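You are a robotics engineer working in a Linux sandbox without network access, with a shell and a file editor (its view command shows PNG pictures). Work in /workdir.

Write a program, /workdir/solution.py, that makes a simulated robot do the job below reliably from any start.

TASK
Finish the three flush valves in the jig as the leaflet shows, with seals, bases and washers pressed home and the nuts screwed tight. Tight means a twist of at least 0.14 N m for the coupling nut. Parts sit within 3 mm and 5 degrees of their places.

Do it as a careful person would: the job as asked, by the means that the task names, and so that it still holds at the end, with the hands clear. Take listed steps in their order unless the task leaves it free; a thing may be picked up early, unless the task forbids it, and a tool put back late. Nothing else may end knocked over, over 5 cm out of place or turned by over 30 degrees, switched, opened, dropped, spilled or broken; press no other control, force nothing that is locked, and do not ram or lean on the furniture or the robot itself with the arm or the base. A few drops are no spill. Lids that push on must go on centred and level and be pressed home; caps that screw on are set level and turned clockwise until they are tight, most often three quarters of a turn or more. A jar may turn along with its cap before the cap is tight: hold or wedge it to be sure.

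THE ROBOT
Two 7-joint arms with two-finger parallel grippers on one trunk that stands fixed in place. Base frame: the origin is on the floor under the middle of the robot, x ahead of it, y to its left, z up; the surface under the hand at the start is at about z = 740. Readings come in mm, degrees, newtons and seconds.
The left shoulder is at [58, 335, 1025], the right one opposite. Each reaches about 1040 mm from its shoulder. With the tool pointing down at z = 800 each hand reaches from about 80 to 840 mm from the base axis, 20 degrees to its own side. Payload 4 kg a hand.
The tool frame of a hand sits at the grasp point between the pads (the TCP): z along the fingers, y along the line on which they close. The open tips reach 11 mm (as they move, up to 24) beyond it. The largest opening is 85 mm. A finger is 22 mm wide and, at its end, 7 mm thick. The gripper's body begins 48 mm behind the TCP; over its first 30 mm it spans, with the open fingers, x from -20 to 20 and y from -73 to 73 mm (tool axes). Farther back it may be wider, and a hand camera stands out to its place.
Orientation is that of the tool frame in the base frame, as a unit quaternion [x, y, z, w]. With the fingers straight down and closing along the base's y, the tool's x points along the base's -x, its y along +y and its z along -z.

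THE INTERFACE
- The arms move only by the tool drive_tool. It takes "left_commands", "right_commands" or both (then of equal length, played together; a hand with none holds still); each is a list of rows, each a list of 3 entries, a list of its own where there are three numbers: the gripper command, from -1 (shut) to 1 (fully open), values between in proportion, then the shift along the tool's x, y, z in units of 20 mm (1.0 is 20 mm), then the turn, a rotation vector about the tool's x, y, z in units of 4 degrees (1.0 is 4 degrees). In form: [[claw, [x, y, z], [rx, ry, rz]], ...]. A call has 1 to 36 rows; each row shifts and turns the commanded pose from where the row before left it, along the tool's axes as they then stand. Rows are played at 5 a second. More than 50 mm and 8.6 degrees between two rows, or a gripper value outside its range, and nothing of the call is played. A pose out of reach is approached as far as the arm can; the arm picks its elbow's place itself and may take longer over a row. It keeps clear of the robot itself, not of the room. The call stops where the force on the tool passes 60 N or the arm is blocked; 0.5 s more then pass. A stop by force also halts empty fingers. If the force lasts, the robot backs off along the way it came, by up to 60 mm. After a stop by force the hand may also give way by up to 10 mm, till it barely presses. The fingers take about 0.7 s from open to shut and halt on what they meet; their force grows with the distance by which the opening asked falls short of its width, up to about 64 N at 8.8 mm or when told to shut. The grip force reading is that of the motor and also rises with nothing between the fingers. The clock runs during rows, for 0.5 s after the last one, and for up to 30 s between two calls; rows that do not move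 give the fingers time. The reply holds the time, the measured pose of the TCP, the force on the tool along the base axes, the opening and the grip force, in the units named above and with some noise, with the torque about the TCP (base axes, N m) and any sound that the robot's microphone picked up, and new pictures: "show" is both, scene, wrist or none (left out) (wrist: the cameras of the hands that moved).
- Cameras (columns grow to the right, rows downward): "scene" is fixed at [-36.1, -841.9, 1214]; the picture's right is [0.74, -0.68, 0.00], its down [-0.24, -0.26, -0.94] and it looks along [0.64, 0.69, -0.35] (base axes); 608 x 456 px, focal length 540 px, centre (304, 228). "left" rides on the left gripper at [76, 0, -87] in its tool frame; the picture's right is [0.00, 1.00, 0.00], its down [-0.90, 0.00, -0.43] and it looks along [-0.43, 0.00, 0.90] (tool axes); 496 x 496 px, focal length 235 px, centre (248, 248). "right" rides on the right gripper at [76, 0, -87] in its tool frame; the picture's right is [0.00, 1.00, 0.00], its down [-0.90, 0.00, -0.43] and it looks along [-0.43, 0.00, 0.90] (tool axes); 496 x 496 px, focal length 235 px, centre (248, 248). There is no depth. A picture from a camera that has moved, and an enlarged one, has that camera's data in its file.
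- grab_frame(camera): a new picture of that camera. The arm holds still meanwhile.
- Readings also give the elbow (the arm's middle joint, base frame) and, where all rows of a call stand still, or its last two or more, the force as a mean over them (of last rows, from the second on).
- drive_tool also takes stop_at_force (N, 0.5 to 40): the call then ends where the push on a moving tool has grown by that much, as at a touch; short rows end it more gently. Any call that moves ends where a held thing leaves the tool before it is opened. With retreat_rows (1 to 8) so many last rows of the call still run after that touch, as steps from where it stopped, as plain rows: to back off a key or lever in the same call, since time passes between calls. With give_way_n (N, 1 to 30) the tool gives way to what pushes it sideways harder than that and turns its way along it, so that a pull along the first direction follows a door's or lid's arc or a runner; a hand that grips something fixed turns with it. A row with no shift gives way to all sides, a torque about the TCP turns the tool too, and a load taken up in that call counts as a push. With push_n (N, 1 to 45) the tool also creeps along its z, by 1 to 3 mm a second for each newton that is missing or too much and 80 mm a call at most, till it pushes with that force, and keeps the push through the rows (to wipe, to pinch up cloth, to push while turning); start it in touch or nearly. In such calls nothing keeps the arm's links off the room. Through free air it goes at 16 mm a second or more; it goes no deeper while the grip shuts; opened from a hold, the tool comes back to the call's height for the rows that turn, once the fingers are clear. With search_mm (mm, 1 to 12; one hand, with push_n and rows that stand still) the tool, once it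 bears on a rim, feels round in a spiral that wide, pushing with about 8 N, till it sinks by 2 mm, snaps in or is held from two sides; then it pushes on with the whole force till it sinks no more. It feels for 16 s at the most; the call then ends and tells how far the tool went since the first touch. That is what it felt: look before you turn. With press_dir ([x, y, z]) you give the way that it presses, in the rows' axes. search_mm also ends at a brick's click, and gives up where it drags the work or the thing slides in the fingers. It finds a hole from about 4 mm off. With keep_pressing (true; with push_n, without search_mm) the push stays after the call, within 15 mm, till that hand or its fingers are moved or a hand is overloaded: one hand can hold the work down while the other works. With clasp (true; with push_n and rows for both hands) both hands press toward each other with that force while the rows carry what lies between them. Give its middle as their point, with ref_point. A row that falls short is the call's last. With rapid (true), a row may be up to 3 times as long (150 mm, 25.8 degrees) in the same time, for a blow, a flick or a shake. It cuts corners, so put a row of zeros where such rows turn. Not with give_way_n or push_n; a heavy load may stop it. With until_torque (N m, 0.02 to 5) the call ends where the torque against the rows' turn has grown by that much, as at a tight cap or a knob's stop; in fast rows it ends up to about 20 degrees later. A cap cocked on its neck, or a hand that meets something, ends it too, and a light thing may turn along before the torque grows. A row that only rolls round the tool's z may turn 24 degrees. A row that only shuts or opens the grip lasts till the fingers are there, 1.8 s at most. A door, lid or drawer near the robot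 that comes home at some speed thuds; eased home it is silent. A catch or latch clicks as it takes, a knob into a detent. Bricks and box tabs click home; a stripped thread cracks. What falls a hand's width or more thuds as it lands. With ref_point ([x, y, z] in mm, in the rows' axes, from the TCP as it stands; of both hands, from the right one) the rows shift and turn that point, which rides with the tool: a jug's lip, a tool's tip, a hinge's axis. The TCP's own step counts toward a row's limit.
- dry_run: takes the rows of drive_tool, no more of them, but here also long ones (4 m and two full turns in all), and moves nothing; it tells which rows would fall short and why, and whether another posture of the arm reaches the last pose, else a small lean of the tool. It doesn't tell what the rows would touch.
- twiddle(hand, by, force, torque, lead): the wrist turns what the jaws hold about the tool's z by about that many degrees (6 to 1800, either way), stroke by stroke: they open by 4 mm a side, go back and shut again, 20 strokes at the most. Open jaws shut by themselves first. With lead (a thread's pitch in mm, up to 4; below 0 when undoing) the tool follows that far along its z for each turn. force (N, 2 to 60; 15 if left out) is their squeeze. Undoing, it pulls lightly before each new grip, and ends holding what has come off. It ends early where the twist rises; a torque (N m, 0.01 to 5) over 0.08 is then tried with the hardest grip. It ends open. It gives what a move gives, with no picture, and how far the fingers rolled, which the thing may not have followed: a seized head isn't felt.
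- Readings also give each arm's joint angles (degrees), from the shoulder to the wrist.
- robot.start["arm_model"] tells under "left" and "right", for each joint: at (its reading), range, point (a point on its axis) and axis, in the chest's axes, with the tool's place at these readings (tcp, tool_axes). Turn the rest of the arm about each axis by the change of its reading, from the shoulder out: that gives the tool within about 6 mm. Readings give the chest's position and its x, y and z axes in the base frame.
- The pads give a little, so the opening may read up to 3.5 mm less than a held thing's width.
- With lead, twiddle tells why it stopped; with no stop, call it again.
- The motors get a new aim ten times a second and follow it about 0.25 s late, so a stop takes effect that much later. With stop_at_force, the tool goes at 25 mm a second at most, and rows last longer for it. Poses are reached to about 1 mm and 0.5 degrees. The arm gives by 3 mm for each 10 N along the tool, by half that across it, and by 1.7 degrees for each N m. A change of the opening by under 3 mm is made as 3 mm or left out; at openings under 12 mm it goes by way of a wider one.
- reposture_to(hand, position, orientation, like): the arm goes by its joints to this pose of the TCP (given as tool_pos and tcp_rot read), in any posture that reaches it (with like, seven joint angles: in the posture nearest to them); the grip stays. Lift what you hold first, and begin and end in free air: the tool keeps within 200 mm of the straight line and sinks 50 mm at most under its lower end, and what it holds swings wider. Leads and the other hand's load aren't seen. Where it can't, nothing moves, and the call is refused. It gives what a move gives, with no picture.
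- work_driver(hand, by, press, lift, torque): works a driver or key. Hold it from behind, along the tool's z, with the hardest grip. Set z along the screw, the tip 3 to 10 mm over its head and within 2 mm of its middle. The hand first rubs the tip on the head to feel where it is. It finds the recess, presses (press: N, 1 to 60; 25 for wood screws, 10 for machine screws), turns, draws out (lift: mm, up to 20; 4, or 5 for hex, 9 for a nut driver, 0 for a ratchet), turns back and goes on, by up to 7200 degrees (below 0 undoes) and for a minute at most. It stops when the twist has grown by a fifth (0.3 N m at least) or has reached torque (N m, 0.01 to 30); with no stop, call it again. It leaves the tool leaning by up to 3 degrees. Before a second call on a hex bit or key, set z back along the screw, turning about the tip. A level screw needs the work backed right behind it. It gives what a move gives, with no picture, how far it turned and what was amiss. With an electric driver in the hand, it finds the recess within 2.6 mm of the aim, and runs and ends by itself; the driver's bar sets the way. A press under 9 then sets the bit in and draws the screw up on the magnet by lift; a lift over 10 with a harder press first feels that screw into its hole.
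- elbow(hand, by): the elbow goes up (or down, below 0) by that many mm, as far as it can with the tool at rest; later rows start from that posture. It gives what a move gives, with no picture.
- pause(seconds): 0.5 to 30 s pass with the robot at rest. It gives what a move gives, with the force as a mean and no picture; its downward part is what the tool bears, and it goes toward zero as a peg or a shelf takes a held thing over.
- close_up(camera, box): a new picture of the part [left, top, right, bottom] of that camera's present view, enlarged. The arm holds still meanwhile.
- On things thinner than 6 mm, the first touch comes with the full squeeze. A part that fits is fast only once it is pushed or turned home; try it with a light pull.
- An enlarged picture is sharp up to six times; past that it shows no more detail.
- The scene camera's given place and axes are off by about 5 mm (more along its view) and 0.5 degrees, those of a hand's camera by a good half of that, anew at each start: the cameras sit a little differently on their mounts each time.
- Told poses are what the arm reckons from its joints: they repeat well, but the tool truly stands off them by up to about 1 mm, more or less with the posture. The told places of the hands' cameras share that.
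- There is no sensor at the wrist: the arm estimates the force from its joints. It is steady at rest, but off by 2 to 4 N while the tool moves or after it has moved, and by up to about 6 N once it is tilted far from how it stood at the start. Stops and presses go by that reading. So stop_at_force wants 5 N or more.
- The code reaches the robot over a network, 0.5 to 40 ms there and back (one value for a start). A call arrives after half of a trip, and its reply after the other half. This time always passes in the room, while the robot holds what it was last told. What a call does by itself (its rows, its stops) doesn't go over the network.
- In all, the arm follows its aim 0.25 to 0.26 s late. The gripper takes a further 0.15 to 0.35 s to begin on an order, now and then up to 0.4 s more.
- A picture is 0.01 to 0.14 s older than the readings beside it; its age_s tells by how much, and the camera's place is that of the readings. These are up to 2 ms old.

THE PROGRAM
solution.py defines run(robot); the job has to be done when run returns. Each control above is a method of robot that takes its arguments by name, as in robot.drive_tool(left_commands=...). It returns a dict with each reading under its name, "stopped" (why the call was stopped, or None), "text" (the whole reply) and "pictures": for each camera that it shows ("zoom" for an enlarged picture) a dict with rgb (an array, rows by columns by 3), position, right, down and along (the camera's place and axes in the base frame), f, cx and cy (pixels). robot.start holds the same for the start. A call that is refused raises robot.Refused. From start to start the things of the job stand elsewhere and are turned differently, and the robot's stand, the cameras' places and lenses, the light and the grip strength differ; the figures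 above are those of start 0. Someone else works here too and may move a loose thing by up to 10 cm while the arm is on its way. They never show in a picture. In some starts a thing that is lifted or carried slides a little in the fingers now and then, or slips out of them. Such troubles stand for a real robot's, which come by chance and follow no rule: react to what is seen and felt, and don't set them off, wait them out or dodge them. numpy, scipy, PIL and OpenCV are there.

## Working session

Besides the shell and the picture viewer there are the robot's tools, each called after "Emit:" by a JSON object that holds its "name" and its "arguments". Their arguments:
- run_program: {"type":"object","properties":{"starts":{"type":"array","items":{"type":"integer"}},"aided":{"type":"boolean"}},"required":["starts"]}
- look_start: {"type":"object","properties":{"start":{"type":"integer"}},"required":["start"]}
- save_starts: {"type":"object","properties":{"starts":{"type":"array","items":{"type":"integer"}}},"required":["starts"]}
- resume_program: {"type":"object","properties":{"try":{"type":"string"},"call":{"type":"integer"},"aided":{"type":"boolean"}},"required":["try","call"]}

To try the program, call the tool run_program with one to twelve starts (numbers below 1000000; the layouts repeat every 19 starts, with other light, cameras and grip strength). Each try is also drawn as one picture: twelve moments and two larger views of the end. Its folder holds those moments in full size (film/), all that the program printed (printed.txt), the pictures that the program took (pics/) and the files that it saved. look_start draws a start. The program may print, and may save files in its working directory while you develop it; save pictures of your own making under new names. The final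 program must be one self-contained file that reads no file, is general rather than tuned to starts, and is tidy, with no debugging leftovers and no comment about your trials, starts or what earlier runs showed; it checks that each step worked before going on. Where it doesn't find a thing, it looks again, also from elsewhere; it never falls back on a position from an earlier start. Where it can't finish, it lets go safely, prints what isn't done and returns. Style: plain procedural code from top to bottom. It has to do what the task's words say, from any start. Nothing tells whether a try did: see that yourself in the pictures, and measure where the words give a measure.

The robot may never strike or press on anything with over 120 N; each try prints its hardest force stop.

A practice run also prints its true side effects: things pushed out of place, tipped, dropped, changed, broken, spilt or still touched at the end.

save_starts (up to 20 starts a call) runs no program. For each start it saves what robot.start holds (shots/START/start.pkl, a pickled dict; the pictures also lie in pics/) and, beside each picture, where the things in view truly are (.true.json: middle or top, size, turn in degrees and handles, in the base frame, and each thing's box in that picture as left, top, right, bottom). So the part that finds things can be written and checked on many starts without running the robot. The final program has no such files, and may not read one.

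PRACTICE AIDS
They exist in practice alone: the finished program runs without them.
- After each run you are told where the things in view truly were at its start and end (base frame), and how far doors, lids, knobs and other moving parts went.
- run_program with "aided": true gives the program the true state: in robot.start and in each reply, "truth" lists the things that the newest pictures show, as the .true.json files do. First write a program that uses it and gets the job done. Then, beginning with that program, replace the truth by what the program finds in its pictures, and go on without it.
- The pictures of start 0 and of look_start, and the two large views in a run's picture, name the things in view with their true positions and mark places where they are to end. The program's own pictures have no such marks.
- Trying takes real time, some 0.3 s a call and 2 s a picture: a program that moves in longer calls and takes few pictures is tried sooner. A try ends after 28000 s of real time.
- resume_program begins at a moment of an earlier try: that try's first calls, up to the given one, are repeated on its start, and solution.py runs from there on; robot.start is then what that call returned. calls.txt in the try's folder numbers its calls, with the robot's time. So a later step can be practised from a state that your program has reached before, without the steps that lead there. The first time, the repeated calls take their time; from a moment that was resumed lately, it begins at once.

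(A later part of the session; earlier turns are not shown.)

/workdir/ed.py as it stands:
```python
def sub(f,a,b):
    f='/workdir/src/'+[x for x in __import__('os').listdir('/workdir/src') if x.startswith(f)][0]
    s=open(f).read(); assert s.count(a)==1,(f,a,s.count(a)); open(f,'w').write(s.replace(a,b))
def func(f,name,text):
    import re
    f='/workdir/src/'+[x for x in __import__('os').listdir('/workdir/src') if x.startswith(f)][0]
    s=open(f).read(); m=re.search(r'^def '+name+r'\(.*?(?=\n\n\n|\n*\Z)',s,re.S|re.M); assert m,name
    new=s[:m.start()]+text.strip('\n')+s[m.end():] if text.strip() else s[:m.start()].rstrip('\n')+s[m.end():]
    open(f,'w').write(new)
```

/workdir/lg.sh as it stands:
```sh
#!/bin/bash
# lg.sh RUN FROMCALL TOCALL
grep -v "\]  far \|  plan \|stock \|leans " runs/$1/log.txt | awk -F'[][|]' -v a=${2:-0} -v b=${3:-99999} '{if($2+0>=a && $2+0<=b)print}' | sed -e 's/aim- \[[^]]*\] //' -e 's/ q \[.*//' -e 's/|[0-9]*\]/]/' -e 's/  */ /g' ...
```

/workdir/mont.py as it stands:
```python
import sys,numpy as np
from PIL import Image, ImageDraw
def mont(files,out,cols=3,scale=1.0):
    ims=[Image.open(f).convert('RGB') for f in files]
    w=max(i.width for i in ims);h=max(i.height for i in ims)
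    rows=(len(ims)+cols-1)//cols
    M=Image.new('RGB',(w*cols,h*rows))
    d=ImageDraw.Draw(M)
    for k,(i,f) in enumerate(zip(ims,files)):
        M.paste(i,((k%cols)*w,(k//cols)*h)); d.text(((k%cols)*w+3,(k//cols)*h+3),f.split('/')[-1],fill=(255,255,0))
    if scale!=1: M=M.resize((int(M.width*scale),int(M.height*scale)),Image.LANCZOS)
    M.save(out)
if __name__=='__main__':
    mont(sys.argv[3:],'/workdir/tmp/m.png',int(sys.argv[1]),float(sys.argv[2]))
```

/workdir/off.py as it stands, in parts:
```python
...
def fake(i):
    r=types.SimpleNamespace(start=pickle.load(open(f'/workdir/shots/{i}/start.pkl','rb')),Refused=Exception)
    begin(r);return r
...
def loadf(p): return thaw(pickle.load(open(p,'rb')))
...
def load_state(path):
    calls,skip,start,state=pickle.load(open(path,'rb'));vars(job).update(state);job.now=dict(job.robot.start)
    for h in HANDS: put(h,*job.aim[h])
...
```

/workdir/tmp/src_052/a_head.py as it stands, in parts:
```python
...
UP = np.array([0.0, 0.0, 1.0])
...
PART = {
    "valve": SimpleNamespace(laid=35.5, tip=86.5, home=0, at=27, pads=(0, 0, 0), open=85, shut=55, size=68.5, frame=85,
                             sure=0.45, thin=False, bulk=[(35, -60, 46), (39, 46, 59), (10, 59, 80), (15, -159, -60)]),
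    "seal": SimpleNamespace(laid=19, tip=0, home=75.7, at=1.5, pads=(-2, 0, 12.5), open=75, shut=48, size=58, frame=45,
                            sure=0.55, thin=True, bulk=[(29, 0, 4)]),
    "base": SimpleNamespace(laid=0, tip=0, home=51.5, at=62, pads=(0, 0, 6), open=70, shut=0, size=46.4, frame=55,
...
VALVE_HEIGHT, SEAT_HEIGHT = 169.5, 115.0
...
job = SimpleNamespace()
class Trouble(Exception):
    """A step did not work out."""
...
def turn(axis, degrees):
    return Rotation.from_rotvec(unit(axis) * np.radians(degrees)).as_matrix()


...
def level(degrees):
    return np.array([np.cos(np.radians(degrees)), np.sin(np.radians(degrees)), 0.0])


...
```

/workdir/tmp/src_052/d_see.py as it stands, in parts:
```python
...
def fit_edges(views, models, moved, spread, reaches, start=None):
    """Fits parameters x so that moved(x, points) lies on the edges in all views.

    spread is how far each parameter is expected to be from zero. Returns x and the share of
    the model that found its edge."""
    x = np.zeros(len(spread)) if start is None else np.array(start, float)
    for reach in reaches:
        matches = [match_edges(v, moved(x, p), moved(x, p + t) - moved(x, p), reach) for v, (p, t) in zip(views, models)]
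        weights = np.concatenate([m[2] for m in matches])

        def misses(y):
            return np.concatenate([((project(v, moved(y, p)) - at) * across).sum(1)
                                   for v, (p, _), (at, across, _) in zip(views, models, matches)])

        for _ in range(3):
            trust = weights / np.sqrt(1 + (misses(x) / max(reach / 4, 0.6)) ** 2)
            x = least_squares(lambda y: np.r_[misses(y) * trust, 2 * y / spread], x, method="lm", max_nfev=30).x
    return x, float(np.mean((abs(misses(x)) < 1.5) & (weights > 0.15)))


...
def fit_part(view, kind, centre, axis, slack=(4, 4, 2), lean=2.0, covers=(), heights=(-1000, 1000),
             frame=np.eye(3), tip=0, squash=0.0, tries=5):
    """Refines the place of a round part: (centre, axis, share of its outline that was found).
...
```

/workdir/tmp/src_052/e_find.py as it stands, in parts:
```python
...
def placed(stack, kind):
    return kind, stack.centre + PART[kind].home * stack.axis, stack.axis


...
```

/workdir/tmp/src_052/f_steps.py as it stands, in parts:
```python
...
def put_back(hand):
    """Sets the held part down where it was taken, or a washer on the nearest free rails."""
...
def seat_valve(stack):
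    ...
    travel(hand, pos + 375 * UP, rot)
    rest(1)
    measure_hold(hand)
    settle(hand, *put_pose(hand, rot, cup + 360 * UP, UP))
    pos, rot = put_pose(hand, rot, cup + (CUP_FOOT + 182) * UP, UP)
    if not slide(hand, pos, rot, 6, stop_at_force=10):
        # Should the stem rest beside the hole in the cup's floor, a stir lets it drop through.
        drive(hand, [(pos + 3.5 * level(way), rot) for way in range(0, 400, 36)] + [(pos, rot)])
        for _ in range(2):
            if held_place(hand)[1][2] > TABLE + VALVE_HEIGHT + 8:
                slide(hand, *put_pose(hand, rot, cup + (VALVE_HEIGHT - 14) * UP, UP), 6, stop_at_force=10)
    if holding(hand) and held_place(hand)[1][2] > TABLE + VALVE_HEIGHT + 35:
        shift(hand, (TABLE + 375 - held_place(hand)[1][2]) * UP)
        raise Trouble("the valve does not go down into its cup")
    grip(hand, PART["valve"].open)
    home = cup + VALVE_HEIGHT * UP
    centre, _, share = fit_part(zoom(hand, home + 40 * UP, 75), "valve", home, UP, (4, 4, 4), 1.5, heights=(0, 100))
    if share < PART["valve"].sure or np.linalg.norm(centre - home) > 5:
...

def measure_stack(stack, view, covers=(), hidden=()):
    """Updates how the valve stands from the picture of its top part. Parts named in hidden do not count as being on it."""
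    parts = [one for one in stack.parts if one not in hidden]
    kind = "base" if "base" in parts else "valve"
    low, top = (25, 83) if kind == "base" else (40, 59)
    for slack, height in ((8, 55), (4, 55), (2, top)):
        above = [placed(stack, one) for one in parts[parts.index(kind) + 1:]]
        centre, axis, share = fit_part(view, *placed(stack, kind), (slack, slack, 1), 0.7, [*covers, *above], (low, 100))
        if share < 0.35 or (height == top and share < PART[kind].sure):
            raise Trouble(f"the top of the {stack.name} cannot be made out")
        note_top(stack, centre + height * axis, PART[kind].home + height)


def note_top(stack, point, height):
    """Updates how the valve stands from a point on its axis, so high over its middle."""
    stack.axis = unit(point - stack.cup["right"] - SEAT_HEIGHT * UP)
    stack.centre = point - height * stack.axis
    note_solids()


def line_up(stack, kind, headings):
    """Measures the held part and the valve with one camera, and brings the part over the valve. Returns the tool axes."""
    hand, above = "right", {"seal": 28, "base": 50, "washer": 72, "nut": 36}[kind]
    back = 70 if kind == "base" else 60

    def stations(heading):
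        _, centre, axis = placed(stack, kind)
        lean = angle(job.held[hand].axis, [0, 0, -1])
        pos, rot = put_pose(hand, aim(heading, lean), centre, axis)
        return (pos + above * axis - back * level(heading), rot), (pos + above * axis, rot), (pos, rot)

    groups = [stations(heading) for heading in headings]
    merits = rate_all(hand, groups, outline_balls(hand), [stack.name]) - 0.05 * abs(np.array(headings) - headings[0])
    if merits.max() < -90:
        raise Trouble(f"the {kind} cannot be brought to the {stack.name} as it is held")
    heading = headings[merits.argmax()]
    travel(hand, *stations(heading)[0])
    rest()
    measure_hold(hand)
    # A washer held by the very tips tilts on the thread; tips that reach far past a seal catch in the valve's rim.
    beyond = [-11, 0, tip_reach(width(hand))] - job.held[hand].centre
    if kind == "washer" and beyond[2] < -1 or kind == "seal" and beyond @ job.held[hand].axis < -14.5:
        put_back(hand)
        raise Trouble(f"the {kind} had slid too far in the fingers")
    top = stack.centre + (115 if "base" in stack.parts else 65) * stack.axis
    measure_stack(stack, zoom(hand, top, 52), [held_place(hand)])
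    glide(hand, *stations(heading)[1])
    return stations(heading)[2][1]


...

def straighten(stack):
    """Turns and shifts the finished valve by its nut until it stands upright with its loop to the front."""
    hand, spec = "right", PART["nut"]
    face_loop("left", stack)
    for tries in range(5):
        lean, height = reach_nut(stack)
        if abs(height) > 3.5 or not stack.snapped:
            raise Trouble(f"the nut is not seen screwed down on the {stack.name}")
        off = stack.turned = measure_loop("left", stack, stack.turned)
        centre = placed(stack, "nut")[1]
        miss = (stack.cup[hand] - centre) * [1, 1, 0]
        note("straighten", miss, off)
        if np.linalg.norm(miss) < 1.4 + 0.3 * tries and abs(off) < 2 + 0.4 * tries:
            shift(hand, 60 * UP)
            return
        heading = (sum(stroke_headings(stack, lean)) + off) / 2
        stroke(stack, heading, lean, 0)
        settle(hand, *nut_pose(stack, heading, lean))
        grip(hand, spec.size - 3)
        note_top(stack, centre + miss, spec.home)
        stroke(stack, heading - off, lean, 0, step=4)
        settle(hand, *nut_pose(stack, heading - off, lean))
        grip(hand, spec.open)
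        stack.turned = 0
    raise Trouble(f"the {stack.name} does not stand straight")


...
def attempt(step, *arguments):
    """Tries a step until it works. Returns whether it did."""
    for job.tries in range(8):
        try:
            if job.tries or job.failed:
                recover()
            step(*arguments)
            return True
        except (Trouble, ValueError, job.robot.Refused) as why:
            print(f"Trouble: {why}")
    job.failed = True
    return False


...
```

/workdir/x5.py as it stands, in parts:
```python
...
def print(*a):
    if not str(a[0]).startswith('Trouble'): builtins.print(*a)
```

```bash
cd /workdir; ./lg.sh 053_start138 405 565 190
```

```text
[405] fit base [499.2 -75. 960.6] moved [1.5 0.9 -1.4] axis [-0.2 -0.1] share 0.87 o71 
[405] top -1.42
[405] ===== fit_push left valve washer real 1061 cpu 128
[407] travel r [414.1 -374.4 964.3] hd 77 ln 30 F [0.1, -0.5, -0.2] w 70.40 ff 0.10
[411] grip 78 r [434.7 -278.8 817.9] hd 78 ln 25 F [0.6, -0.5, -1.5] w 78.40 ff 0.10
[411] travel r [434.7 -278.8 817.9] hd 78 ln 25 F [0.6, -0.5, -1.5] w 78.40 ff 0.10
[413] fit washer [434.9 -277.5 755.4] moved [0. 0.9 -0.6] axis [0. 0.] share 0.98 o72 
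[419] grip 56 r [435.3 -277.7 772.4] hd 77 ln 25 F [0.1, 1.1, 0.1] w 62.80 ff 23.80
[421] >> drive_tool stopped in row 5 (right hand): the held thing left the tool F [0.0, 1.2, -1.8] 
[425] travel r [445.4 106.9 1085.3] hd 25 ln 25 F [1.0, -0.5, -0.1] w 57.20 ff 0.00
[427] fit washer [443.8 106.3 1078.] moved [-1.2 -1.3 9.4] axis [-0.2 -0.7] share 0.08 o73 
[427] fit washer [435. 103.5 1071.] moved [-10. -4.1 2.5] axis [-0.2 -1.4] share 0.09 o74 
[427] fit washer [445.3 107.7 1099.1] moved [0.3 0.1 30.6] axis [1.6 -1.1] share 0.15 o75 
[427] TROUBLE the washer cannot be made out in the right hand 
[428] grip 78 r [445.1 106.9 1085.4] hd 25 ln 25 F [0.9, -0.5, -0.4] w 78.00 ff 0.10
[430] travel l [460.1 370.4 1084.8] hd -0 ln 18 F [-0.4, 1.5, -0.7] w 85.20 ff 0.20
[435] travel r [460.4 -510.3 1085.4] hd 0 ln 18 F [1.9, 1.6, 1.1] w 78.00 ff 0.00
[439] travel l [620. 59.7 1125.1] hd -20 ln 25 F [-0.5, 1.6, 0.4] w 85.20 ff 0.10
[444] travel l [429.8 439.9 1099.6] hd 0 ln 18 F [1.7, -0.7, 0.3] w 85.20 ff 0.00
[446] travel r [690.5 -269.5 1125.2] hd 15 ln 25 F [0.7, 0.8, 0.1] w 78.00 ff 0.10
[448] recovered
[448] ===== fit_push left valve washer real 1133 cpu 146
[449] travel r [441.4 -287.7 985.] hd -143 ln 10 F [0.1, -0.1, 0.1] w 78.00 ff 0.00
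[452] travel r [425.2 -298.1 817.5] hd -102 ln 25 F [-1.3, 0.3, 1.0] w 78.00 ff 0.10
[454] fit washer [424.7 -298.5 755.9] moved [0.3 0.3 -0.1] axis [-0.1 -0.2] share 0.62 o76 
[454] fit washer [424.4 -298.4 754.7] moved [-0. 0.3 4.7] axis [-9.1 -7.9] share 1.00 o77 
[457] travel r [426.3 -296.3 817.7] hd 40 ln 10 F [-1.0, 0.8, 0.7] w 78.00 ff 0.00
[459] fit washer [424.6 -298.6 753.8] moved [0.1 -0.2 -0.9] axis [-9.2 -7.9] share 1.00 o78 
[463] grip 56 r [426.5 -297.3 772.5] hd 40 ln 10 F [-0.5, 0.9, 1.8] w 64.00 ff 29.70
[465] TROUBLE the washer cannot be brought to the left valve as it is held 
[465] recovered
[465] ===== fit_push left valve washer real 1167 cpu 151
[465] TROUBLE the washer cannot be brought to the left valve as it is held 
[465] recovered
[465] ===== fit_push left valve washer real 1167 cpu 151
[465] TROUBLE the washer cannot be brought to the left valve as it is held 
[466] travel r [434.6 -284.5 883.8] hd -94 ln -2 F [-1.1, 0.4, -0.2] w 64.00 ff 29.90
[470] grip 78 r [434.1 -284.7 773.3] hd -95 ln -2 F [0.1, 0.4, 1.1] w 78.80 ff 0.00
[471] recovered
[471] ===== fit_push left valve washer real 1184 cpu 151
[473] travel r [473.4 -266.3 982.2] hd -163 ln 15 F [-0.8, 1.2, 0.3] w 78.80 ff 0.00
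[478] travel r [433.5 -278.7 817.4] hd -94 ln 25 F [0.0, -0.4, 1.4] w 78.80 ff 0.10
[480] fit washer [433.6 -279.6 755.6] moved [-0.4 -0.4 -0.4] axis [-0. -0.] share 0.99 o79 
[486] grip 56 r [433.6 -278.6 772.] hd -94 ln 25 F [-0.6, -0.4, 2.0] w 62.40 ff 20.70
[488] >> drive_tool stopped in row 7 (right hand): the held thing left the tool F [-1.0, -1.2, -0.5] 
[492] travel r [493.8 71.5 1084.4] hd 85 ln 25 F [0.9, 1.7, 0.9] w 56.80 ff 0.10
[494] fit washer [492.6 67.6 1061.1] moved [-1.2 -5.3 -7.8] axis [-0.1 -0.4] share 0.24 o80 
[494] fit washer [491.8 60.7 1075.3] moved [-1.9 -12.3 6.4] axis [-0.6 0.1] share 0.27 o81 
[494] fit washer [492.2 60.1 1072.1] moved [-1.5 -12.8 3.2] axis [-4.6 -0.5] share 0.31 o82 
[494] TROUBLE the washer cannot be made out in the right hand 
[495] grip 78 r [493.7 71.8 1085.2] hd 85 ln 25 F [0.8, 1.7, 0.9] w 78.80 ff 0.00
[497] travel l [399.8 510.7 1115.1] hd -0 ln 18 F [0.9, -0.2, -0.6] w 85.20 ff 0.00
[502] travel r [400.2 -370.1 1115.1] hd 0 ln 18 F [-0.2, 0.5, 0.8] w 78.80 ff 0.00
[507] travel l [560.3 199.8 1155.2] hd -20 ln 25 F [0.8, 0.5, -0.2] w 85.20 ff 0.00
[512] travel l [429.7 439.5 1100.1] hd 0 ln 18 F [1.0, 0.3, 0.8] w 85.20 ff 0.00
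[515] travel r [630.2 -129.6 1154.5] hd 15 ln 25 F [1.2, 0.2, -0.4] w 78.80 ff 0.00
[517] recovered
[517] ===== fit_push left valve washer real 1274 cpu 170
[518] travel r [444.5 -286.2 966.6] hd 110 ln 15 F [1.3, -0.3, 0.4] w 78.80 ff 0.10
[521] travel r [431.4 -252.9 818.3] hd 77 ln 25 F [1.3, 1.1, 1.3] w 78.80 ff 0.00
[523] fit washer [432.1 -252.6 756.4] moved [0.6 -0. 0.4] axis [-0. 0.] share 0.59 o83 
[523] fit washer [431.2 -252.7 753.7] moved [-0.3 -0.1 3.7] axis [-5.5 11.1] share 1.00 o84 
[526] travel r [431.8 -253. 817.5] hd -60 ln 20 F [-0.9, -0.4, 1.8] w 78.80 ff 0.00
[528] fit washer [431.1 -252.4 753.9] moved [-0.1 0.3 0.1] axis [-5.5 11.] share 1.00 o85 
[534] grip 56 r [431.2 -252.5 773.1] hd -60 ln 20 F [-1.0, -0.5, -0.7] w 63.20 ff 29.70
[539] travel r [453. 100.7 1087.1] hd 35 ln 8 F [0.4, -1.1, 0.9] w 63.20 ff 29.00
[541] fit washer [449.6 99.1 1068.6] moved [0.3 0.8 0.1] axis [-0.5 -0.5] share 0.84 o86 
[541] slid 0.9
[541] hold [-5.6 -0.4 15.1] lean 7.1 roll -1.3
[542] fit base [499.7 134.4 960.7] moved [0.7 0.6 -0.9] axis [0.6 -0.4] share 0.90 o87 
[542] fit base [499.7 134.4 960.7] moved [-0.2 0.1 -0.] axis [0.6 -0.4] share 0.90 o88 
[542] fit base [499.7 134.4 960.7] moved [-0.2 0.1 0.] axis [0.6 -0.4] share 0.90 o89 
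[547] >> drive_tool stopped in row 20 (right hand): touch F [-0.6, 0.2, 1.0] 
[547] lower 1.4 r [504.7 135.5 1015.7] hd 35 ln 7 F [-0.6, 0.2, 1.0] w 63.20 ff 29.60
[547] press False r [504.7 135.5 1015.7] hd 35 ln 7 F [-0.6, 0.2, 1.0] w 63.20 ff 29.60
[548] grip 78 r [504.8 135.3 1015.2] hd 35 ln 7 F [-0.4, 0.4, -0.4] w 78.00 ff 0.00
[551] fit washer [500.5 133.8 996.2] moved [0.2 -0.3 0.5] axis [1.3 -0.7] share 1.00 o90 
[551] top 0.54
[553] grip 50 r [506.8 137.3 1042.5] hd 35 ln 7 F [0.8, -0.9, -0.1] w 50.00 ff 0.00
[556] >> drive_tool stopped in row 6 (right hand): touch F [-0.9, 0.3, 1.9] 
[558] >> drive_tool heard: snap F [-1.6, -2.0, 20.8] 21
[560] press True r [507.6 137.8 1023.7] hd 35 ln 7 F [-0.9, 0.6, 3.1] w 50.00 ff 0.40
[562] grip 78 r [507.5 137.4 1027.2] hd 35 ln 7 F [-0.8, 0.9, -0.2] w 78.00 ff 0.00
[565] fit washer [500.9 133.3 994.9] moved [0.6 -0.8 -0.7] axis [1.8 -0.7] share 1.00 o91 
[565] top -0.71
[565] ===== fit_push middle valve washer real 1348 cpu 178
```

```bash
cd /workdir; ls runs/053_start142 | grep -v '^[fo][0-9]' | head -50; grep -l "on the way" runs/053_start142/* 2>/dev/null; grep -h "drive_tool stopped in row .*left hand" runs/05[13]*/log.txt runs/04[37]*/log.txt | awk '{for(i=1;i<=NF;i++) if($i=="row") print $(i+1)}' | sort -n | uniq -c | tr '\n' ';'
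```

```text
calls.txt
film
film.png
log.txt
pics
printed.txt
solution.py
state_0.pkl
state_104.pkl
state_139.pkl
state_141.pkl
state_174.pkl
state_210.pkl
state_23.pkl
state_247.pkl
state_26.pkl
state_281.pkl
state_317.pkl
state_34.pkl
state_351.pkl
state_399.pkl
state_443.pkl
state_489.pkl
state_584.pkl
state_600.pkl
state_71.pkl
state_715.pkl
state_742.pkl
state_846.pkl
state_868.pkl
v108.pkl
v145.pkl
v178.pkl
v215.pkl
v23.pkl
v250.pkl
v286.pkl
v322.pkl
v355.pkl
v37.pkl
v403.pkl
v449.pkl
v493.pkl
v610.pkl
v74.pkl
v752.pkl
      1 2;      1 8;      1 17;      1 18;     13 21;    130 22;
```

```bash
cd /workdir; python3 mont.py 3 0.8 runs/053_start142/o001* runs/053_start142/o002* runs/053_start142/o003* runs/053_start142/o004* runs/053_start142/o005* runs/053_start142/o006*; grep -h "^\[[0-9]*|[0-9]*\] loop" runs/05[13]*/log.txt | awk '{print int($3)}' | sort -n | uniq -c | tr '\n' ';' | tr -s ' '
```

```text
 7 -180; 67 -179; 18 -178; 2 -177; 1 -174; 1 -173; 1 -172; 1 -163; 6 -162; 22 -161; 20 -160; 17 -159; 4 -158; 2 -157; 1 171; 1 173; 1 174; 2 175; 5 176; 9 177; 32 178; 54 179; 3 180;
```

View /workdir/tmp/m.png

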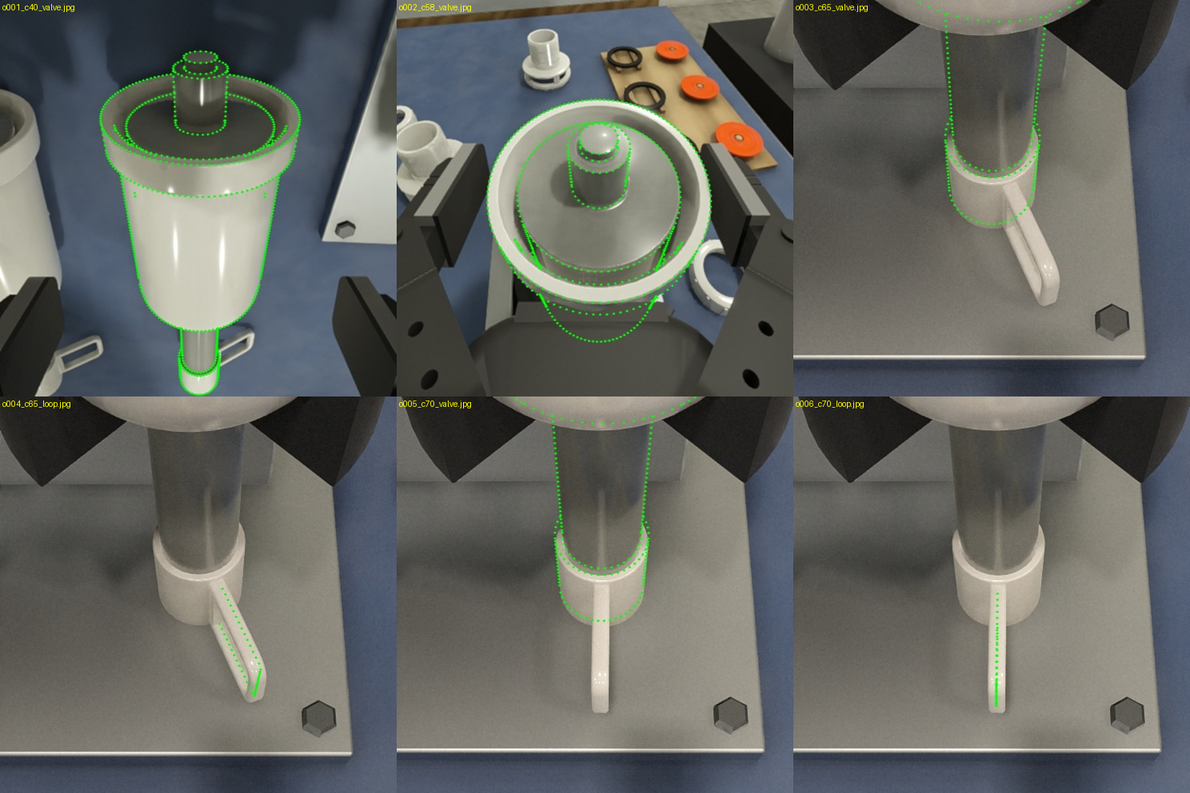

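```bash
cd /workdir; sed -n 44,72p runs/053_start142/calls.txt | cut -c1-200; grep -n -B3 -A12 "row \(8\|18\) (left hand" runs/05[13]*/log.txt runs/04[37]*/log.txt | sed -e 's/runs.//' -e 's/.log.txt//' -e 's/aim- \[[^]]*\] //' -e 's/ q \[.*//' | cut -c1-190
```

```text
44 114.2 s drive_tool
45 115.3 s drive_tool
46 116.7 s drive_tool
47 118.8 s reposture_to
48 125.2 s reposture_to
49 127.6 s reposture_to
50 129.1 s pause
51 129.2 s close_up
52 131.3 s drive_tool
53 134.9 s drive_tool
54 138.0 s drive_tool
55 142.6 s drive_tool
56 143.7 s drive_tool
57 145.0 s drive_tool
58 145.1 s close_up
59 149.1 s reposture_to
60 151.8 s reposture_to
61 154.3 s reposture_to
62 157.0 s reposture_to
63 158.7 s reposture_to
64 159.7 s pause
65 159.7 s close_up
66 161.8 s drive_tool
67 162.9 s drive_tool
68 164.1 s drive_tool
69 165.3 s drive_tool
70 165.3 s close_up
71 166.7 s drive_tool
72 174.4 s reposture_to
043_start100-81-[86|204] travel l [ 500.1   31.3 1142.5] hd -100 ln 75 F [-0.1, 1.3, 1.4] w 68.50 ff 50.70
043_start100-82-[88|205]  far hanging valve [ 499.7   30.8 1115.1] moved [-1.3  0.6  0.2] axis [0.4 0.5] share 0.78  
043_start100-83-[88|205] hold [-0.2  0.4  0.6] lean 74.5 roll -0.0
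043_start100:84:[93|215]    >> drive_tool stopped in row 18 (left hand): the force on the tool changed by as much as was asked; the commanded pose now lies on the row's line, as far along as
043_start100:85:[94|219]    >> drive_tool stopped in row 8 (left hand): the arm was blocked F [-1.6, 1.3, -3.8] 
043_start100-86-[94|222] TROUBLE the valve does not go down into its cup 
043_start100-87-[94|222] recovered
043_start100-88-[94|222] ===== fit_valve middle valve real 305 cpu 42
043_start100-89-[95|222]    >> reposture_to stopped (left hand): the arm was blocked F  
043_start100-90-[95|223] TROUBLE the left hand was stopped on its way 
043_start100-91-[95|223] recovered
043_start100-92-[95|223] ===== fit_valve middle valve real 308 cpu 43
043_start100-93-[97|232] travel l [ 502.    31.1 1142.1] hd -100 ln 75 F [1.6, -0.5, 0.7] w 67.70 ff 51.00
043_start100-94-[99|233]  far hanging valve [ 500.6   24.7 1120.2] moved [-0.8 -5.9  5.3] axis [ 0.2 -0.9] share 0.76  
043_start100-95-[99|233] hold [6.6 0.  5.4] lean 75.4 roll -0.3
043_start100-96-[104|242]    >> drive_tool stopped in row 22 (left hand): the force on the tool changed by as much as was asked; the commanded pose now lies on the row's line, as far along a
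043_start100-97-[105|249] grip 85 l [503.1  36.5 931.8] hd -100 ln 76 F [0.7, 0.8, 2.8] w 85.10 ff 0.20
```

```bash
cd /workdir; sed -n 78,100p runs/043_start100/log.txt | cut -c1-260; grep -n -A22 "^def seat_valve" tmp/src_043/f_steps.py | tail -14; sed -n 88,99p runs/043_start100/calls.txt
```

```text
[76|183] travel l [487.9 376.  856.3] hd 0 ln -11 aim- [0. 0. 0.] F [0.7, -1.0, -1.4] w 85.10 ff 0.00 q [-15, 38, -15, 93, 11, 62, -4]
[78|184] fit valve [461.6 375.7 776.3] moved [ 0.4 -0.   0.8] axis [57.2  0. ] share 0.84 o7 
[82|191] grip 55 l [489.1 374.8 779.1] hd 0 ln -11 aim- [0. 0. 0.] F [1.1, 0.3, 1.0] w 68.50 ff 51.00 q [-14, 45, -15, 96, 14, 51, -7]
[86|204] travel l [ 500.1   31.3 1142.5] hd -100 ln 75 aim- [0. 0. 0.] F [-0.1, 1.3, 1.4] w 68.50 ff 50.70 q [-20, 36, -33, 87, -58, 76, 114]
[88|205]  far hanging valve [ 499.7   30.8 1115.1] moved [-1.3  0.6  0.2] axis [0.4 0.5] share 0.78  
[88|205] hold [-0.2  0.4  0.6] lean 74.5 roll -0.0
[93|215]    >> drive_tool stopped in row 18 (left hand): the force on the tool changed by as much as was asked; the commanded pose now lies on the row's line, as far along as the tool got F [-2.6, 0.8, 0.7] 
[94|219]    >> drive_tool stopped in row 8 (left hand): the arm was blocked F [-1.6, 1.3, -3.8] 
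[94|222] TROUBLE the valve does not go down into its cup 
[94|222] recovered
[94|222] ===== fit_valve middle valve real 305 cpu 42
[95|222]    >> reposture_to stopped (left hand): the arm was blocked F  
[95|223] TROUBLE the left hand was stopped on its way 
[95|223] recovered
[95|223] ===== fit_valve middle valve real 308 cpu 43
[97|232] travel l [ 502.    31.1 1142.1] hd -100 ln 75 aim- [0. 0. 0.] F [1.6, -0.5, 0.7] w 67.70 ff 51.00 q [-20, 36, -33, 87, -58, 75, 114]
[99|233]  far hanging valve [ 500.6   24.7 1120.2] moved [-0.8 -5.9  5.3] axis [ 0.2 -0.9] share 0.76  
[99|233] hold [6.6 0.  5.4] lean 75.4 roll -0.3
[104|242]    >> drive_tool stopped in row 22 (left hand): the force on the tool changed by as much as was asked; the commanded pose now lies on the row's line, as far along as the tool got F [-1.9, 1.3, 5.0] 
[105|249] grip 85 l [503.1  36.5 931.8] hd -100 ln 76 aim- [-0.7 -0.1  0.5] F [0.7, 0.8, 2.8] w 85.10 ff 0.20 q [-18, 58, -30, 95, -56, 63, 140]
[106|249] fit valve [499.6  30.3 910. ] moved [-1.6 -0.2  0.5] axis [0.2 0.5] share 0.68 o8 
[107|252] travel r [373.9  28.7 852.6] hd -0 ln 45 aim- [0. 0. 0.] F [-0.7, 2.1, -0.1] w 85.10 ff 0.10 q [63, 38, -16, 119, 84, 53, -148]
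[109|253] fit valve [500.3  27.5 910.2] moved [-0.1 -3.1  0.7] axis [0. 0.] share 0.67 o9 
206-    rest(1)
207-    measure_hold(hand)
208-    settle(hand, *put_pose(hand, rot, cup + 360 * UP, UP))
209-    pos, rot = put_pose(hand, rot, cup + (CUP_FOOT + 182) * UP, UP)
210-    if not slide(hand, pos, rot, 6, stop_at_force=10):
211-        # Should the stem rest beside the hole in the cup's floor, a stir lets it drop through.
212-        drive(hand, [(pos + 3.5 * level(way), rot) for way in range(0, 400, 36)] + [(pos, rot)])
213-        slide(hand, *put_pose(hand, rot, cup + (VALVE_HEIGHT - 14) * UP, UP), 6, stop_at_force=10)
214-    if holding(hand) and held_place(hand)[1][2] > TABLE + VALVE_HEIGHT + 12:
215-        shift(hand, (TABLE + 375 - held_place(hand)[1][2]) * UP)
216-        raise Trouble("the valve does not go down into its cup")
217-    grip(hand, PART["valve"].open)
218-    home = cup + VALVE_HEIGHT * UP
219-    centre, _, share = fit_part(zoom(hand, home + 40 * UP, 75), "valve", home, UP, (4, 4, 4), 1.5, heights=(0, 100))
88 205.4 s close_up
89 207.3 s drive_tool
90 208.0 s drive_tool
91 211.5 s drive_tool
92 214.6 s drive_tool
93 219.4 s drive_tool
94 221.5 s drive_tool
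95 223.4 s reposture_to
96 229.0 s reposture_to
97 231.7 s reposture_to
98 233.3 s pause
99 233.3 s close_up
```

```bash
cd /workdir; cat > solution.py <<'EOF'
import numpy as np, cv2
def run(robot):
    print(robot.start['left_tool_pos'], robot.start['left_ft_force'])
    for cam in ('scene','left'):
        r=robot.grab_frame(camera=cam)
        cv2.imwrite(cam+'.png', np.asarray(r['pictures'][cam]['rgb'])[...,::-1])
        for t in r.get('truth') or []:
            if 'valve' in t['name'] and 'base' not in t['name']: print(cam, {k:v for k,v in t.items() if k not in ('box','size','handles')})
    r=robot.close_up(camera='scene', box=[130,150,330,350])
    cv2.imwrite('zoom.png', np.asarray(r['pictures']['zoom']['rgb'])[...,::-1])
EOF
```

```text
(no output)
```

Emit:
{"name": "resume_program", "arguments": {"try": "053_start142", "call": 56, "aided": true}}

```text
start 142: the program ran to its end; ended at 144 s after 3 calls; force stops 0; side effects: vj valve3 is still touched; picture: runs/054_start142/film.png
truly, at the start (base frame, mm): unsealed flush valve middle [449.0, 585.0, 776.0], turned -91.0 degrees; unsealed flush valve middle [461.0, 474.0, 776.0], turned -88.0 degrees; unsealed flush valve middle [473.0, 363.0, 776.0], turned -85.0 degrees; orange seal middle [287.0, -132.0, 761.0], turned -88.0 degrees; valve base middle [656.0, 59.0, 782.0], turned -107.0 degrees; rubber washer middle [377.0, -128.0, 759.0], turned -88.0 degrees; coupling nut middle [379.0, 10.0, 750.0], turned -27.0 degrees; orange seal middle [291.0, -240.0, 761.0], turned -88.0 degrees; valve base middle [661.0, -149.0, 782.0], turned 125.0 degrees; rubber washer middle [381.0, -236.0, 759.0], turned -88.0 degrees; coupling nut middle [544.0, -94.0, 750.0],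 turned -63.0 degrees; orange seal middle [295.0, -347.0, 761.0], turned -88.0 degrees; valve base middle [523.0, -331.0, 782.0], turned -22.0 degrees; rubber washer middle [384.0, -344.0, 759.0], turned -88.0 degrees; coupling nut middle [747.0, -252.0, 750.0], turned 6.0 degrees; seal board middle [336.0, -238.0, 752.0], turned -88.0 degrees
truly, at the end (base frame, mm): unsealed flush valve middle [449.0, 585.0, 776.0], turned -91.0 degrees; unsealed flush valve middle [461.0, 475.0, 776.0], turned -88.0 degrees; unsealed flush valve middle [502.0, 25.0, 940.0], turned -157.0 degrees; orange seal middle [287.0, -132.0, 761.0], turned -88.0 degrees; valve base middle [656.0, 59.0, 782.0], turned -107.0 degrees; rubber washer middle [377.0, -128.0, 759.0], turned -88.0 degrees; coupling nut middle [379.0, 10.0, 750.0], turned -27.0 degrees; orange seal middle [291.0, -240.0, 761.0], turned -88.0 degrees; valve base middle [661.0, -149.0, 782.0], turned 125.0 degrees; rubber washer middle [381.0, -236.0, 759.0], turned -88.0 degrees; coupling nut middle [544.0, -94.0, 750.0], turned -63.0 degrees; orange seal middle [295.0, -347.0, 761.0], turned -88.0 degrees; valve base middle [523.0, -331.0, 782.0], turned -22.0 degrees; rubber washer middle [384.0, -344.0, 759.0], turned -88.0 degrees; coupling nut middle [747.0, -252.0, 750.0], turned 6.0 degrees; unsealed valve stem middle [502.0, 23.0, 897.0], slid to -30.4 (shut 0.0, open -32.0)
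truly, parts that move: unsealed valve stem slides from 0 (shut) to -32 (open) mm: -0 at the start, -32 to 70 on the way, -30.4 at the end
[501.7, 25.9, 963.7] [0.0, -2.5, -4.4]
scene {'name': 'unsealed flush valve', 'centre': [449.0, 585.0, 776.0], 'yaw': -91.0, 'tilt': 86, 'foot_top_z': [719.0, 833.0]}
scene {'name': 'unsealed flush valve', 'centre': [461.0, 475.0, 776.0], 'yaw': -88.0, 'tilt': 86, 'foot_top_z': [719.0, 833.0]}
scene {'name': 'unsealed flush valve', 'centre': [502.0, 25.0, 940.0], 'yaw': -157.0, 'tilt': 3, 'foot_top_z': [878.0, 1001.0]}
scene {'name': 'unsealed valve stem', 'centre': [502.0, 23.0, 897.0], 'moves': 'slides', 'axis': [0.0, 0.05, 1.0], 'now': -30.3, 'shut_open': [0.0, -32.0]}
left {'name': 'unsealed flush valve', 'centre': [449.0, 585.0, 776.0], 'yaw': -91.0, 'tilt': 86, 'foot_top_z': [719.0, 833.0]}
left {'name': 'unsealed flush valve', 'centre': [461.0, 475.0, 776.0], 'yaw': -88.0, 'tilt': 86, 'foot_top_z': [719.0, 833.0]}
left {'name': 'unsealed flush valve', 'centre': [502.0, 25.0, 940.0], 'yaw': -157.0, 'tilt': 3, 'foot_top_z': [878.0, 1001.0]}
left {'name': 'unsealed valve stem', 'centre': [502.0, 23.0, 897.0], 'moves': 'slides', 'axis': [0.0, 0.05, 1.0], 'now': -30.4, 'shut_open': [0.0, -32.0]}
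```

```bash
cd /workdir; for s in 136 138 141 143 146 147; do echo $s; grep -E "\] straighten|===== straighten" runs/053_start$s/log.txt | sed -e 's/\[[0-9|]*\] //' -e 's/real.*//' -e 's/===== straighten/\n/' -e 's/straighten//' | tr -s ' ' | tr '\n' ' ' ; echo; done; grep -h "\] stroke " runs/053_start14[67]/log.txt | awk '{print $3,$4,$5}' | tr '\n' ';'
```

```text
136
  right valve   [-4.7 -0.2 -0. ] -0.00  [ 0.3 -0.7 -0. ] 0.00   middle valve   [-2.1 -1. -0. ] -2.00  [-0.3 -0.3 -0. ] -1.50   left valve   [-0.4 -0.1 -0. ] -4.50  [-1. -0.6 -0. ] -0.00 
138
  right valve   [-0.5 -1.2 -0. ] -0.50   middle valve   [15.2 -1.7 -0. ] -1.46  [ 0.9 -1.5 -0. ] -0.50  [ 0.5 -0.9 -0. ] -0.50   left valve   [-2.8 2. -0. ] 0.51  [-0.2 0.3 -0. ] 0.50 
141
  right valve   [ 0.9 -1. -0. ] -5.50  [-0.6 0.5 -0. ] 1.00   middle valve   [-0.3 -0.2 -0. ] -0.00   left valve   [-0.1 -0.9 -0. ] -0.50 
143
  right valve   [-0. -0.4 -0. ] -1.00   middle valve   [-2.4 -0.6 -0. ] -1.50  [-0.9 -0.5 -0. ] -0.50   left valve   [ 2. -0.8 -0. ] -1.50  [ 0.5 -0.1 -0. ] -1.00 
146
  right valve   [-2. -1.5 -0. ] -3.51  [-0.8 -0.1 -0. ] 0.50   middle valve   [ 0.2 -0.5 -0. ] -2.00   left valve   [ 0.6 0.1 -0. ] -0.50 
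147
  right valve   [-2.3 -1.9 -0. ] -2.51  [ 0.5 -0.6 -0. ] 0.00   middle valve   [-1. -1.4 -0. ] -0.00  [-0.3 -1.2 -0. ] 0.50   left valve   [ 0.1 -0.4 -0. ] -1.50 
70.13 -0.00 5.61;170.14 0.03 5.05;269.88 0.01 4.50;369.77 -0.01 3.95;469.83 -0.00 3.39;569.77 0.00 2.83;669.91 0.01 2.28;769.84 0.04 1.72;870.18 -0.07 1.17;970.25 -0.02 0.61;1069.59 0.27 0.06;1085.59 0.10 0;1091.58 0.32 0;1098.98 0.21 0;70.10 0.01 5.61;170.19 0.13 5.05;269.91 -0.03 4.50;369.69 0.09 3.95;469.69 0.01 3.39;569.61 0.05 2.84;669.40 0.08 2.28;769.31 0.03 1.73;869.35 -0.32 1.17;969.30 0.02 0.62;1069.17 0.16 0.06;1085.97 0.17 0;1092.77 0.19 0;1099.31 0.22 0;45.45 0.23 5.75;125.50 0.09 5.30;205.71 0.05 4.86;285.98 -0.05 4.41;365.73 0.10 3.97;445.73 -0.13 3.52;525.86 0.03 3.08;605.59 0.05 2.64;685.39 -0.03 2.19;765.76 0.11 1.75;845.20 -0.03 1.30;925.34 0.07 0.86;1004.61 -0.05 0.42;1084.16 0.11 0;1092.13 0.31 0;1099.53 0.31 0;69.98 0.03 5.61;170.65 -0.03 5.05;270.82 0.01 4.50;370.72 0.03 3.94;470.92 0.12 3.38;571.18 0.00 2.83;671.83 -0.00 2.27;771.89 0.06 1.71;871.73 -0.02 1.16;971.74 0.16 0.60;1071.73 0.11 0.05;1097.06 0.27 0;1104.72 0.19 0;69.32 0.00 5.61;169.23 0.03 5.06;269.36 0.03 4.50;369.51 0.01 3.95;469.96 -0.01 3.39;569.85 0.02 2.83;670.12 0.01 2.28;770.09 0.04 1.72;870.37 0.03 1.16;970.70 -0.17 0.61;1070.64 0.17 0.05;1169.81 0.34 0;1182.73 0.36 0;69.89 0.04 5.61;170.04 0.07 5.06;270.26 0.03 4.50;370.11 0.02 3.94;470.17 0.02 3.39;570.42 0.05 2.83;670.65 0.07 2.27;771.00 0.04 1.72;870.63 0.02 1.16;970.38 0.00 0.61;1069.75 0.23 0.06;1088.12 0.45 0;
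```

```bash
cd /workdir; cat > e5.py <<'EOF'
from ed import *
func('f_', 'measure_stack', '''def measure_stack(stack, view, covers=(), hidden=()):
    """Updates how the valve stands from the picture of its top part. Parts named in hidden do not count as being on it."""
    parts = [one for one in stack.parts if one not in hidden]
    kind = "base" if "base" in parts else "valve"
    low, top = (25, 83) if kind == "base" else (40, 59)

    def fit(standing, slack):
        above = [placed(standing, one) for one in parts[parts.index(kind) + 1:]]
        return fit_part(view, *placed(standing, kind), (slack, slack, 1), 0.7, [*covers, *above], (low, 100))

    seat = stack.cup["right"] + SEAT_HEIGHT * UP
    tipped = [SimpleNamespace(centre=seat + (VALVE_HEIGHT - SEAT_HEIGHT) * axis, axis=axis)
              for axis in (turn(level(way), 7) @ UP for way in range(0, 360, 45))]
    for slack, height in ((8, 55), (4, 55), (2, top)):
        centre, axis, share = fit(stack, slack)
        if slack == 8 and share < 0.65:
            best = max((fit(standing, slack) for standing in tipped), key=lambda found: found[2])
            centre, axis, share = best if best[2] > share + 0.15 else (centre, axis, share)
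        if share < 0.35 or (height == top and share < PART[kind].sure):
            raise Trouble(f"the top of the {stack.name} cannot be made out")
        note_top(stack, centre + height * axis, PART[kind].home + height)
''')
sub('f_', "        for _ in range(2):\n            if held_place", "        for _ in range(3):\n            if held_place")
sub('f_', '''    if merits.max() < -90:
        raise Trouble(f"the {kind} cannot be brought to the {stack.name} as it is held")''', '''    if merits.max() < -90:
        put_back(hand)
        raise Trouble(f"the {kind} cannot be brought to the {stack.name} as it is held")''')
sub('f_', "for job.tries in range(8):", "for job.tries in range(12):")
EOF
python3 e5.py; diff tmp/src_052/f_steps.py src/f_steps.py | head -60; cat off.py
```

```text
294c294
<         for _ in range(2):
---
>         for _ in range(3):
354a355,362
> 
>     def fit(standing, slack):
>         above = [placed(standing, one) for one in parts[parts.index(kind) + 1:]]
>         return fit_part(view, *placed(standing, kind), (slack, slack, 1), 0.7, [*covers, *above], (low, 100))
> 
>     seat = stack.cup["right"] + SEAT_HEIGHT * UP
>     tipped = [SimpleNamespace(centre=seat + (VALVE_HEIGHT - SEAT_HEIGHT) * axis, axis=axis)
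>               for axis in (turn(level(way), 7) @ UP for way in range(0, 360, 45))]
356,357c364,367
<         above = [placed(stack, one) for one in parts[parts.index(kind) + 1:]]
<         centre, axis, share = fit_part(view, *placed(stack, kind), (slack, slack, 1), 0.7, [*covers, *above], (low, 100))
---
>         centre, axis, share = fit(stack, slack)
>         if slack == 8 and share < 0.65:
>             best = max((fit(standing, slack) for standing in tipped), key=lambda found: found[2])
>             centre, axis, share = best if best[2] > share + 0.15 else (centre, axis, share)
383a394
>         put_back(hand)
790c801
<     for job.tries in range(8):
---
>     for job.tries in range(12):
import pickle,glob,types
src=''.join(open(f).read() for f in sorted(glob.glob('/workdir/src/[a-z]_*.py')))
exec(src,globals())
def fake(i):
    r=types.SimpleNamespace(start=pickle.load(open(f'/workdir/shots/{i}/start.pkl','rb')),Refused=Exception)
    begin(r);return r
def load_views(path):
    vs=[SimpleNamespace(**d) for d in pickle.load(open(path,'rb'))]
    for v in vs: v.rgb=v.rgb.astype(np.float32);v.tone=cv2.GaussianBlur(16*np.sqrt(v.rgb),(0,0),0.8)
    return vs
def show(ims,cols,name='tmp/m.png',scale=1):
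    ims=[np.clip(i,0,255).astype(np.uint8) for i in ims];ims=[np.dstack([i]*3) if i.ndim==2 else i for i in ims]
    ims+= [ims[0]*0]*(-len(ims)%cols)
    M=np.vstack([np.hstack(ims[k:k+cols]) for k in range(0,len(ims),cols)])
    if scale!=1: M=cv2.resize(M,None,fx=scale,fy=scale,interpolation=cv2.INTER_AREA)
    cv2.imwrite(name,M[...,::-1])
def thaw(o):
    if isinstance(o,dict) and 'png' in o:
        v=SimpleNamespace(**{k:x for k,x in o.items() if k!='png'});v.rgb=cv2.imdecode(o['png'],1).astype(np.float32);v.tone=cv2.GaussianBlur(16*np.sqrt(v.rgb),(0,0),0.8);return v
    if isinstance(o,list): return [thaw(x) for x in o]
    return o
def loadf(p): return thaw(pickle.load(open(p,'rb')))
def over(v,kind,c,a,step=4,col=(255,0,0)):
    im=v.rgb.astype(np.uint8).copy()
    for u,w in project(v,contour(kind,c,a,v.eye,step)[0]):
        if abs(u)<3000 and abs(w)<3000: cv2.circle(im,(int((u-.5)*16),int((w-.5)*16)),16,col,-1,cv2.LINE_AA,4)
    return im
def load_state(path):
    calls,skip,start,state=pickle.load(open(path,'rb'));vars(job).update(state);job.now=dict(job.robot.start)
    for h in HANDS: put(h,*job.aim[h])
def put(h,p,R,w=None):
    m,q,e=posture(h,np.array(p,float),R);job.now[h+'_tool_pos']=list(p);job.now[h+'_tcp_rot']=Rotation.from_matrix(R).as_quat();job.now[h+'_elbow']=e;job.now[h+'_joint angles']=q
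    if w: job.now[h+'_width']=w
def move_jig(x,y):
    d=np.array([x,y,740])-job.stacks[1].cup['left']
    for s in job.stacks:
        s.cup={h:s.cup['left']+d for h in HANDS};s.centre=s.cup['left']+VALVE_HEIGHT*UP;s.axis=UP
    for n in ('jig','cups','leaflet'): job.solids[n]=[(m+d,r,h) for m,r,h in job.solids[n]]
    job.solids['walls']=[(m+d,r,h) for m,r,h in job.solids['walls']]
    note_solids()
import json
JIG={0:(650,80),1:(500,30),2:(600,30),3:(500,30),4:(600,80),5:(500,30),6:(550,130),7:(550,-20),8:(600,-20),9:(500,130),10:(500,30),11:(550,-70),12:(500,-20),13:(600,30),14:(500,-70),15:(650,30),16:(650,30),17:(550,30),18:(550,30)}
def picview(path,hand,w=85):
    d=json.load(open(path[:-4]+'.json'));d={k:np.array(v) if isinstance(v,list) else v for k,v in d.items()}
    d['rgb']=cv2.imread(path)[...,::-1]
    A=np.column_stack([d[k] for k in('right','down','along')]);R=Rotation.from_matrix(A@CAMERA_AXES.T).as_matrix()
    job.now=dict(job.now);job.now[hand+'_tool_pos']=d['position']-R@CAMERA_PLACE;job.now[hand+'_tcp_rot']=Rotation.from_matrix(R).as_quat();job.now[hand+'_width']=w
    return view_of(hand,d)
def draw(v,pts,s=2,gamma=0.6,col=(255,0,0),crop=None):
    im=cv2.resize((255*(v.rgb/255)**gamma).astype(np.uint8),None,fx=s,fy=s,interpolation=cv2.INTER_CUBIC)
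    for u,w in project(v,pts)*s:
        if abs(u)<5000 and abs(w)<5000: cv2.circle(im,(int((u-.5)*16),int((w-.5)*16)),16,col,-1,cv2.LINE_AA,4)
    return im if crop is None else im[crop[1]*s:crop[3]*s,crop[0]*s:crop[2]*s]
```

```bash
cd /workdir; cat > t11.py <<'EOF'
exec(open('off.py').read()); fake(5)
import time
for state,f in (('state_313','f052'),('state_317','f054'),('state_329','f056'),('state_285','f048')):
    load_state(f'runs/053_start138/{state}.pkl')
    views,kind,c,a,args,k=loadf(f'runs/053_start138/{f}.pkl')
    s=job.stacks[1]; s.parts=['valve','seal']
    cov=[x for x in args[2] if x[0]!='seal']
    t=time.time()
    try: measure_stack(s,views[0],cov); print(f,s.centre,np.degrees(s.axis[:2]),time.time()-t)
    except Trouble as w: print(f,w,time.time()-t)
EOF
cd tmp && mkdir -p o && cd o && ln -sfn /workdir/runs runs && ln -sf /workdir/off.py off.py && python3 /workdir/t11.py
```

```text
f052 [491.8  29.6 910.9] [-7.5 -0.2] 5.869980096817017
f054 [492.1  29.4 910.6] [-7.2 -0.4] 5.943861722946167
f056 [492.5  29.8 909.9] [-6.9  0. ] 5.9382243156433105
f048 [499.3  29.4 910.3] [ 0.1 -0.3] 0.3979225158691406
```

```bash
cd /workdir; cat runs/0{38,43,47,51,53}_*/log.txt 2>/dev/null | grep TROUBLE | sed -e 's/^[^ ]* TROUBLE //' -e 's/\(left\|middle\|right\) valve/valve/' | sort | uniq -c | sort -rn; for f in runs/0{38,43,47,51,53}_*/log.txt; do awk -v f=$f '/=====/{step=$3" "$4" "$6} /left the tool|thud/{print f, $1, step, $0}' $f | sed -e 's/runs.//' -e 's/.log.txt//' | awk '{print $1,$2,$3,$5, ($0~/thud/?"thud":"left"), ($0~/row 1 /?"r1":"")}'; done | grep -v "washer left r1" | tr '\n' ';'
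```

```text
     15 no base can be found within reach 
     10 the top of the valve cannot be made out 
      8 the nut on the valve does not get tight 
      6 the washer cannot be made out in the right hand 
      5 the nut on the valve does not get tight
      5 the nut is not where it was seen 
      3 the washer cannot be brought to the valve as it is held 
      2 the washer cannot be made out in the right hand
      2 the base is not where it was seen 
      2 the base is not where it was seen
      2 the base does not go onto the valve 
      1 the valve does not go down into its cup 
      1 the right hand was stopped short
      1 the right hand was stopped on its way 
      1 the nut is not where it was seen
      1 the left hand was stopped on its way 
      1 the base is not on the valve 
      1 the base is no longer in the right hand 
      1 the base has come loose on the valve 
043_start108 [341|617] fit_push washer thud ;043_start111 [250|476] fit_push base thud ;047_start113 [326|586] fit_push base left ;053_start138 [421|777] fit_push washer left ;053_start138 [488|940] fit_push washer left ;
```

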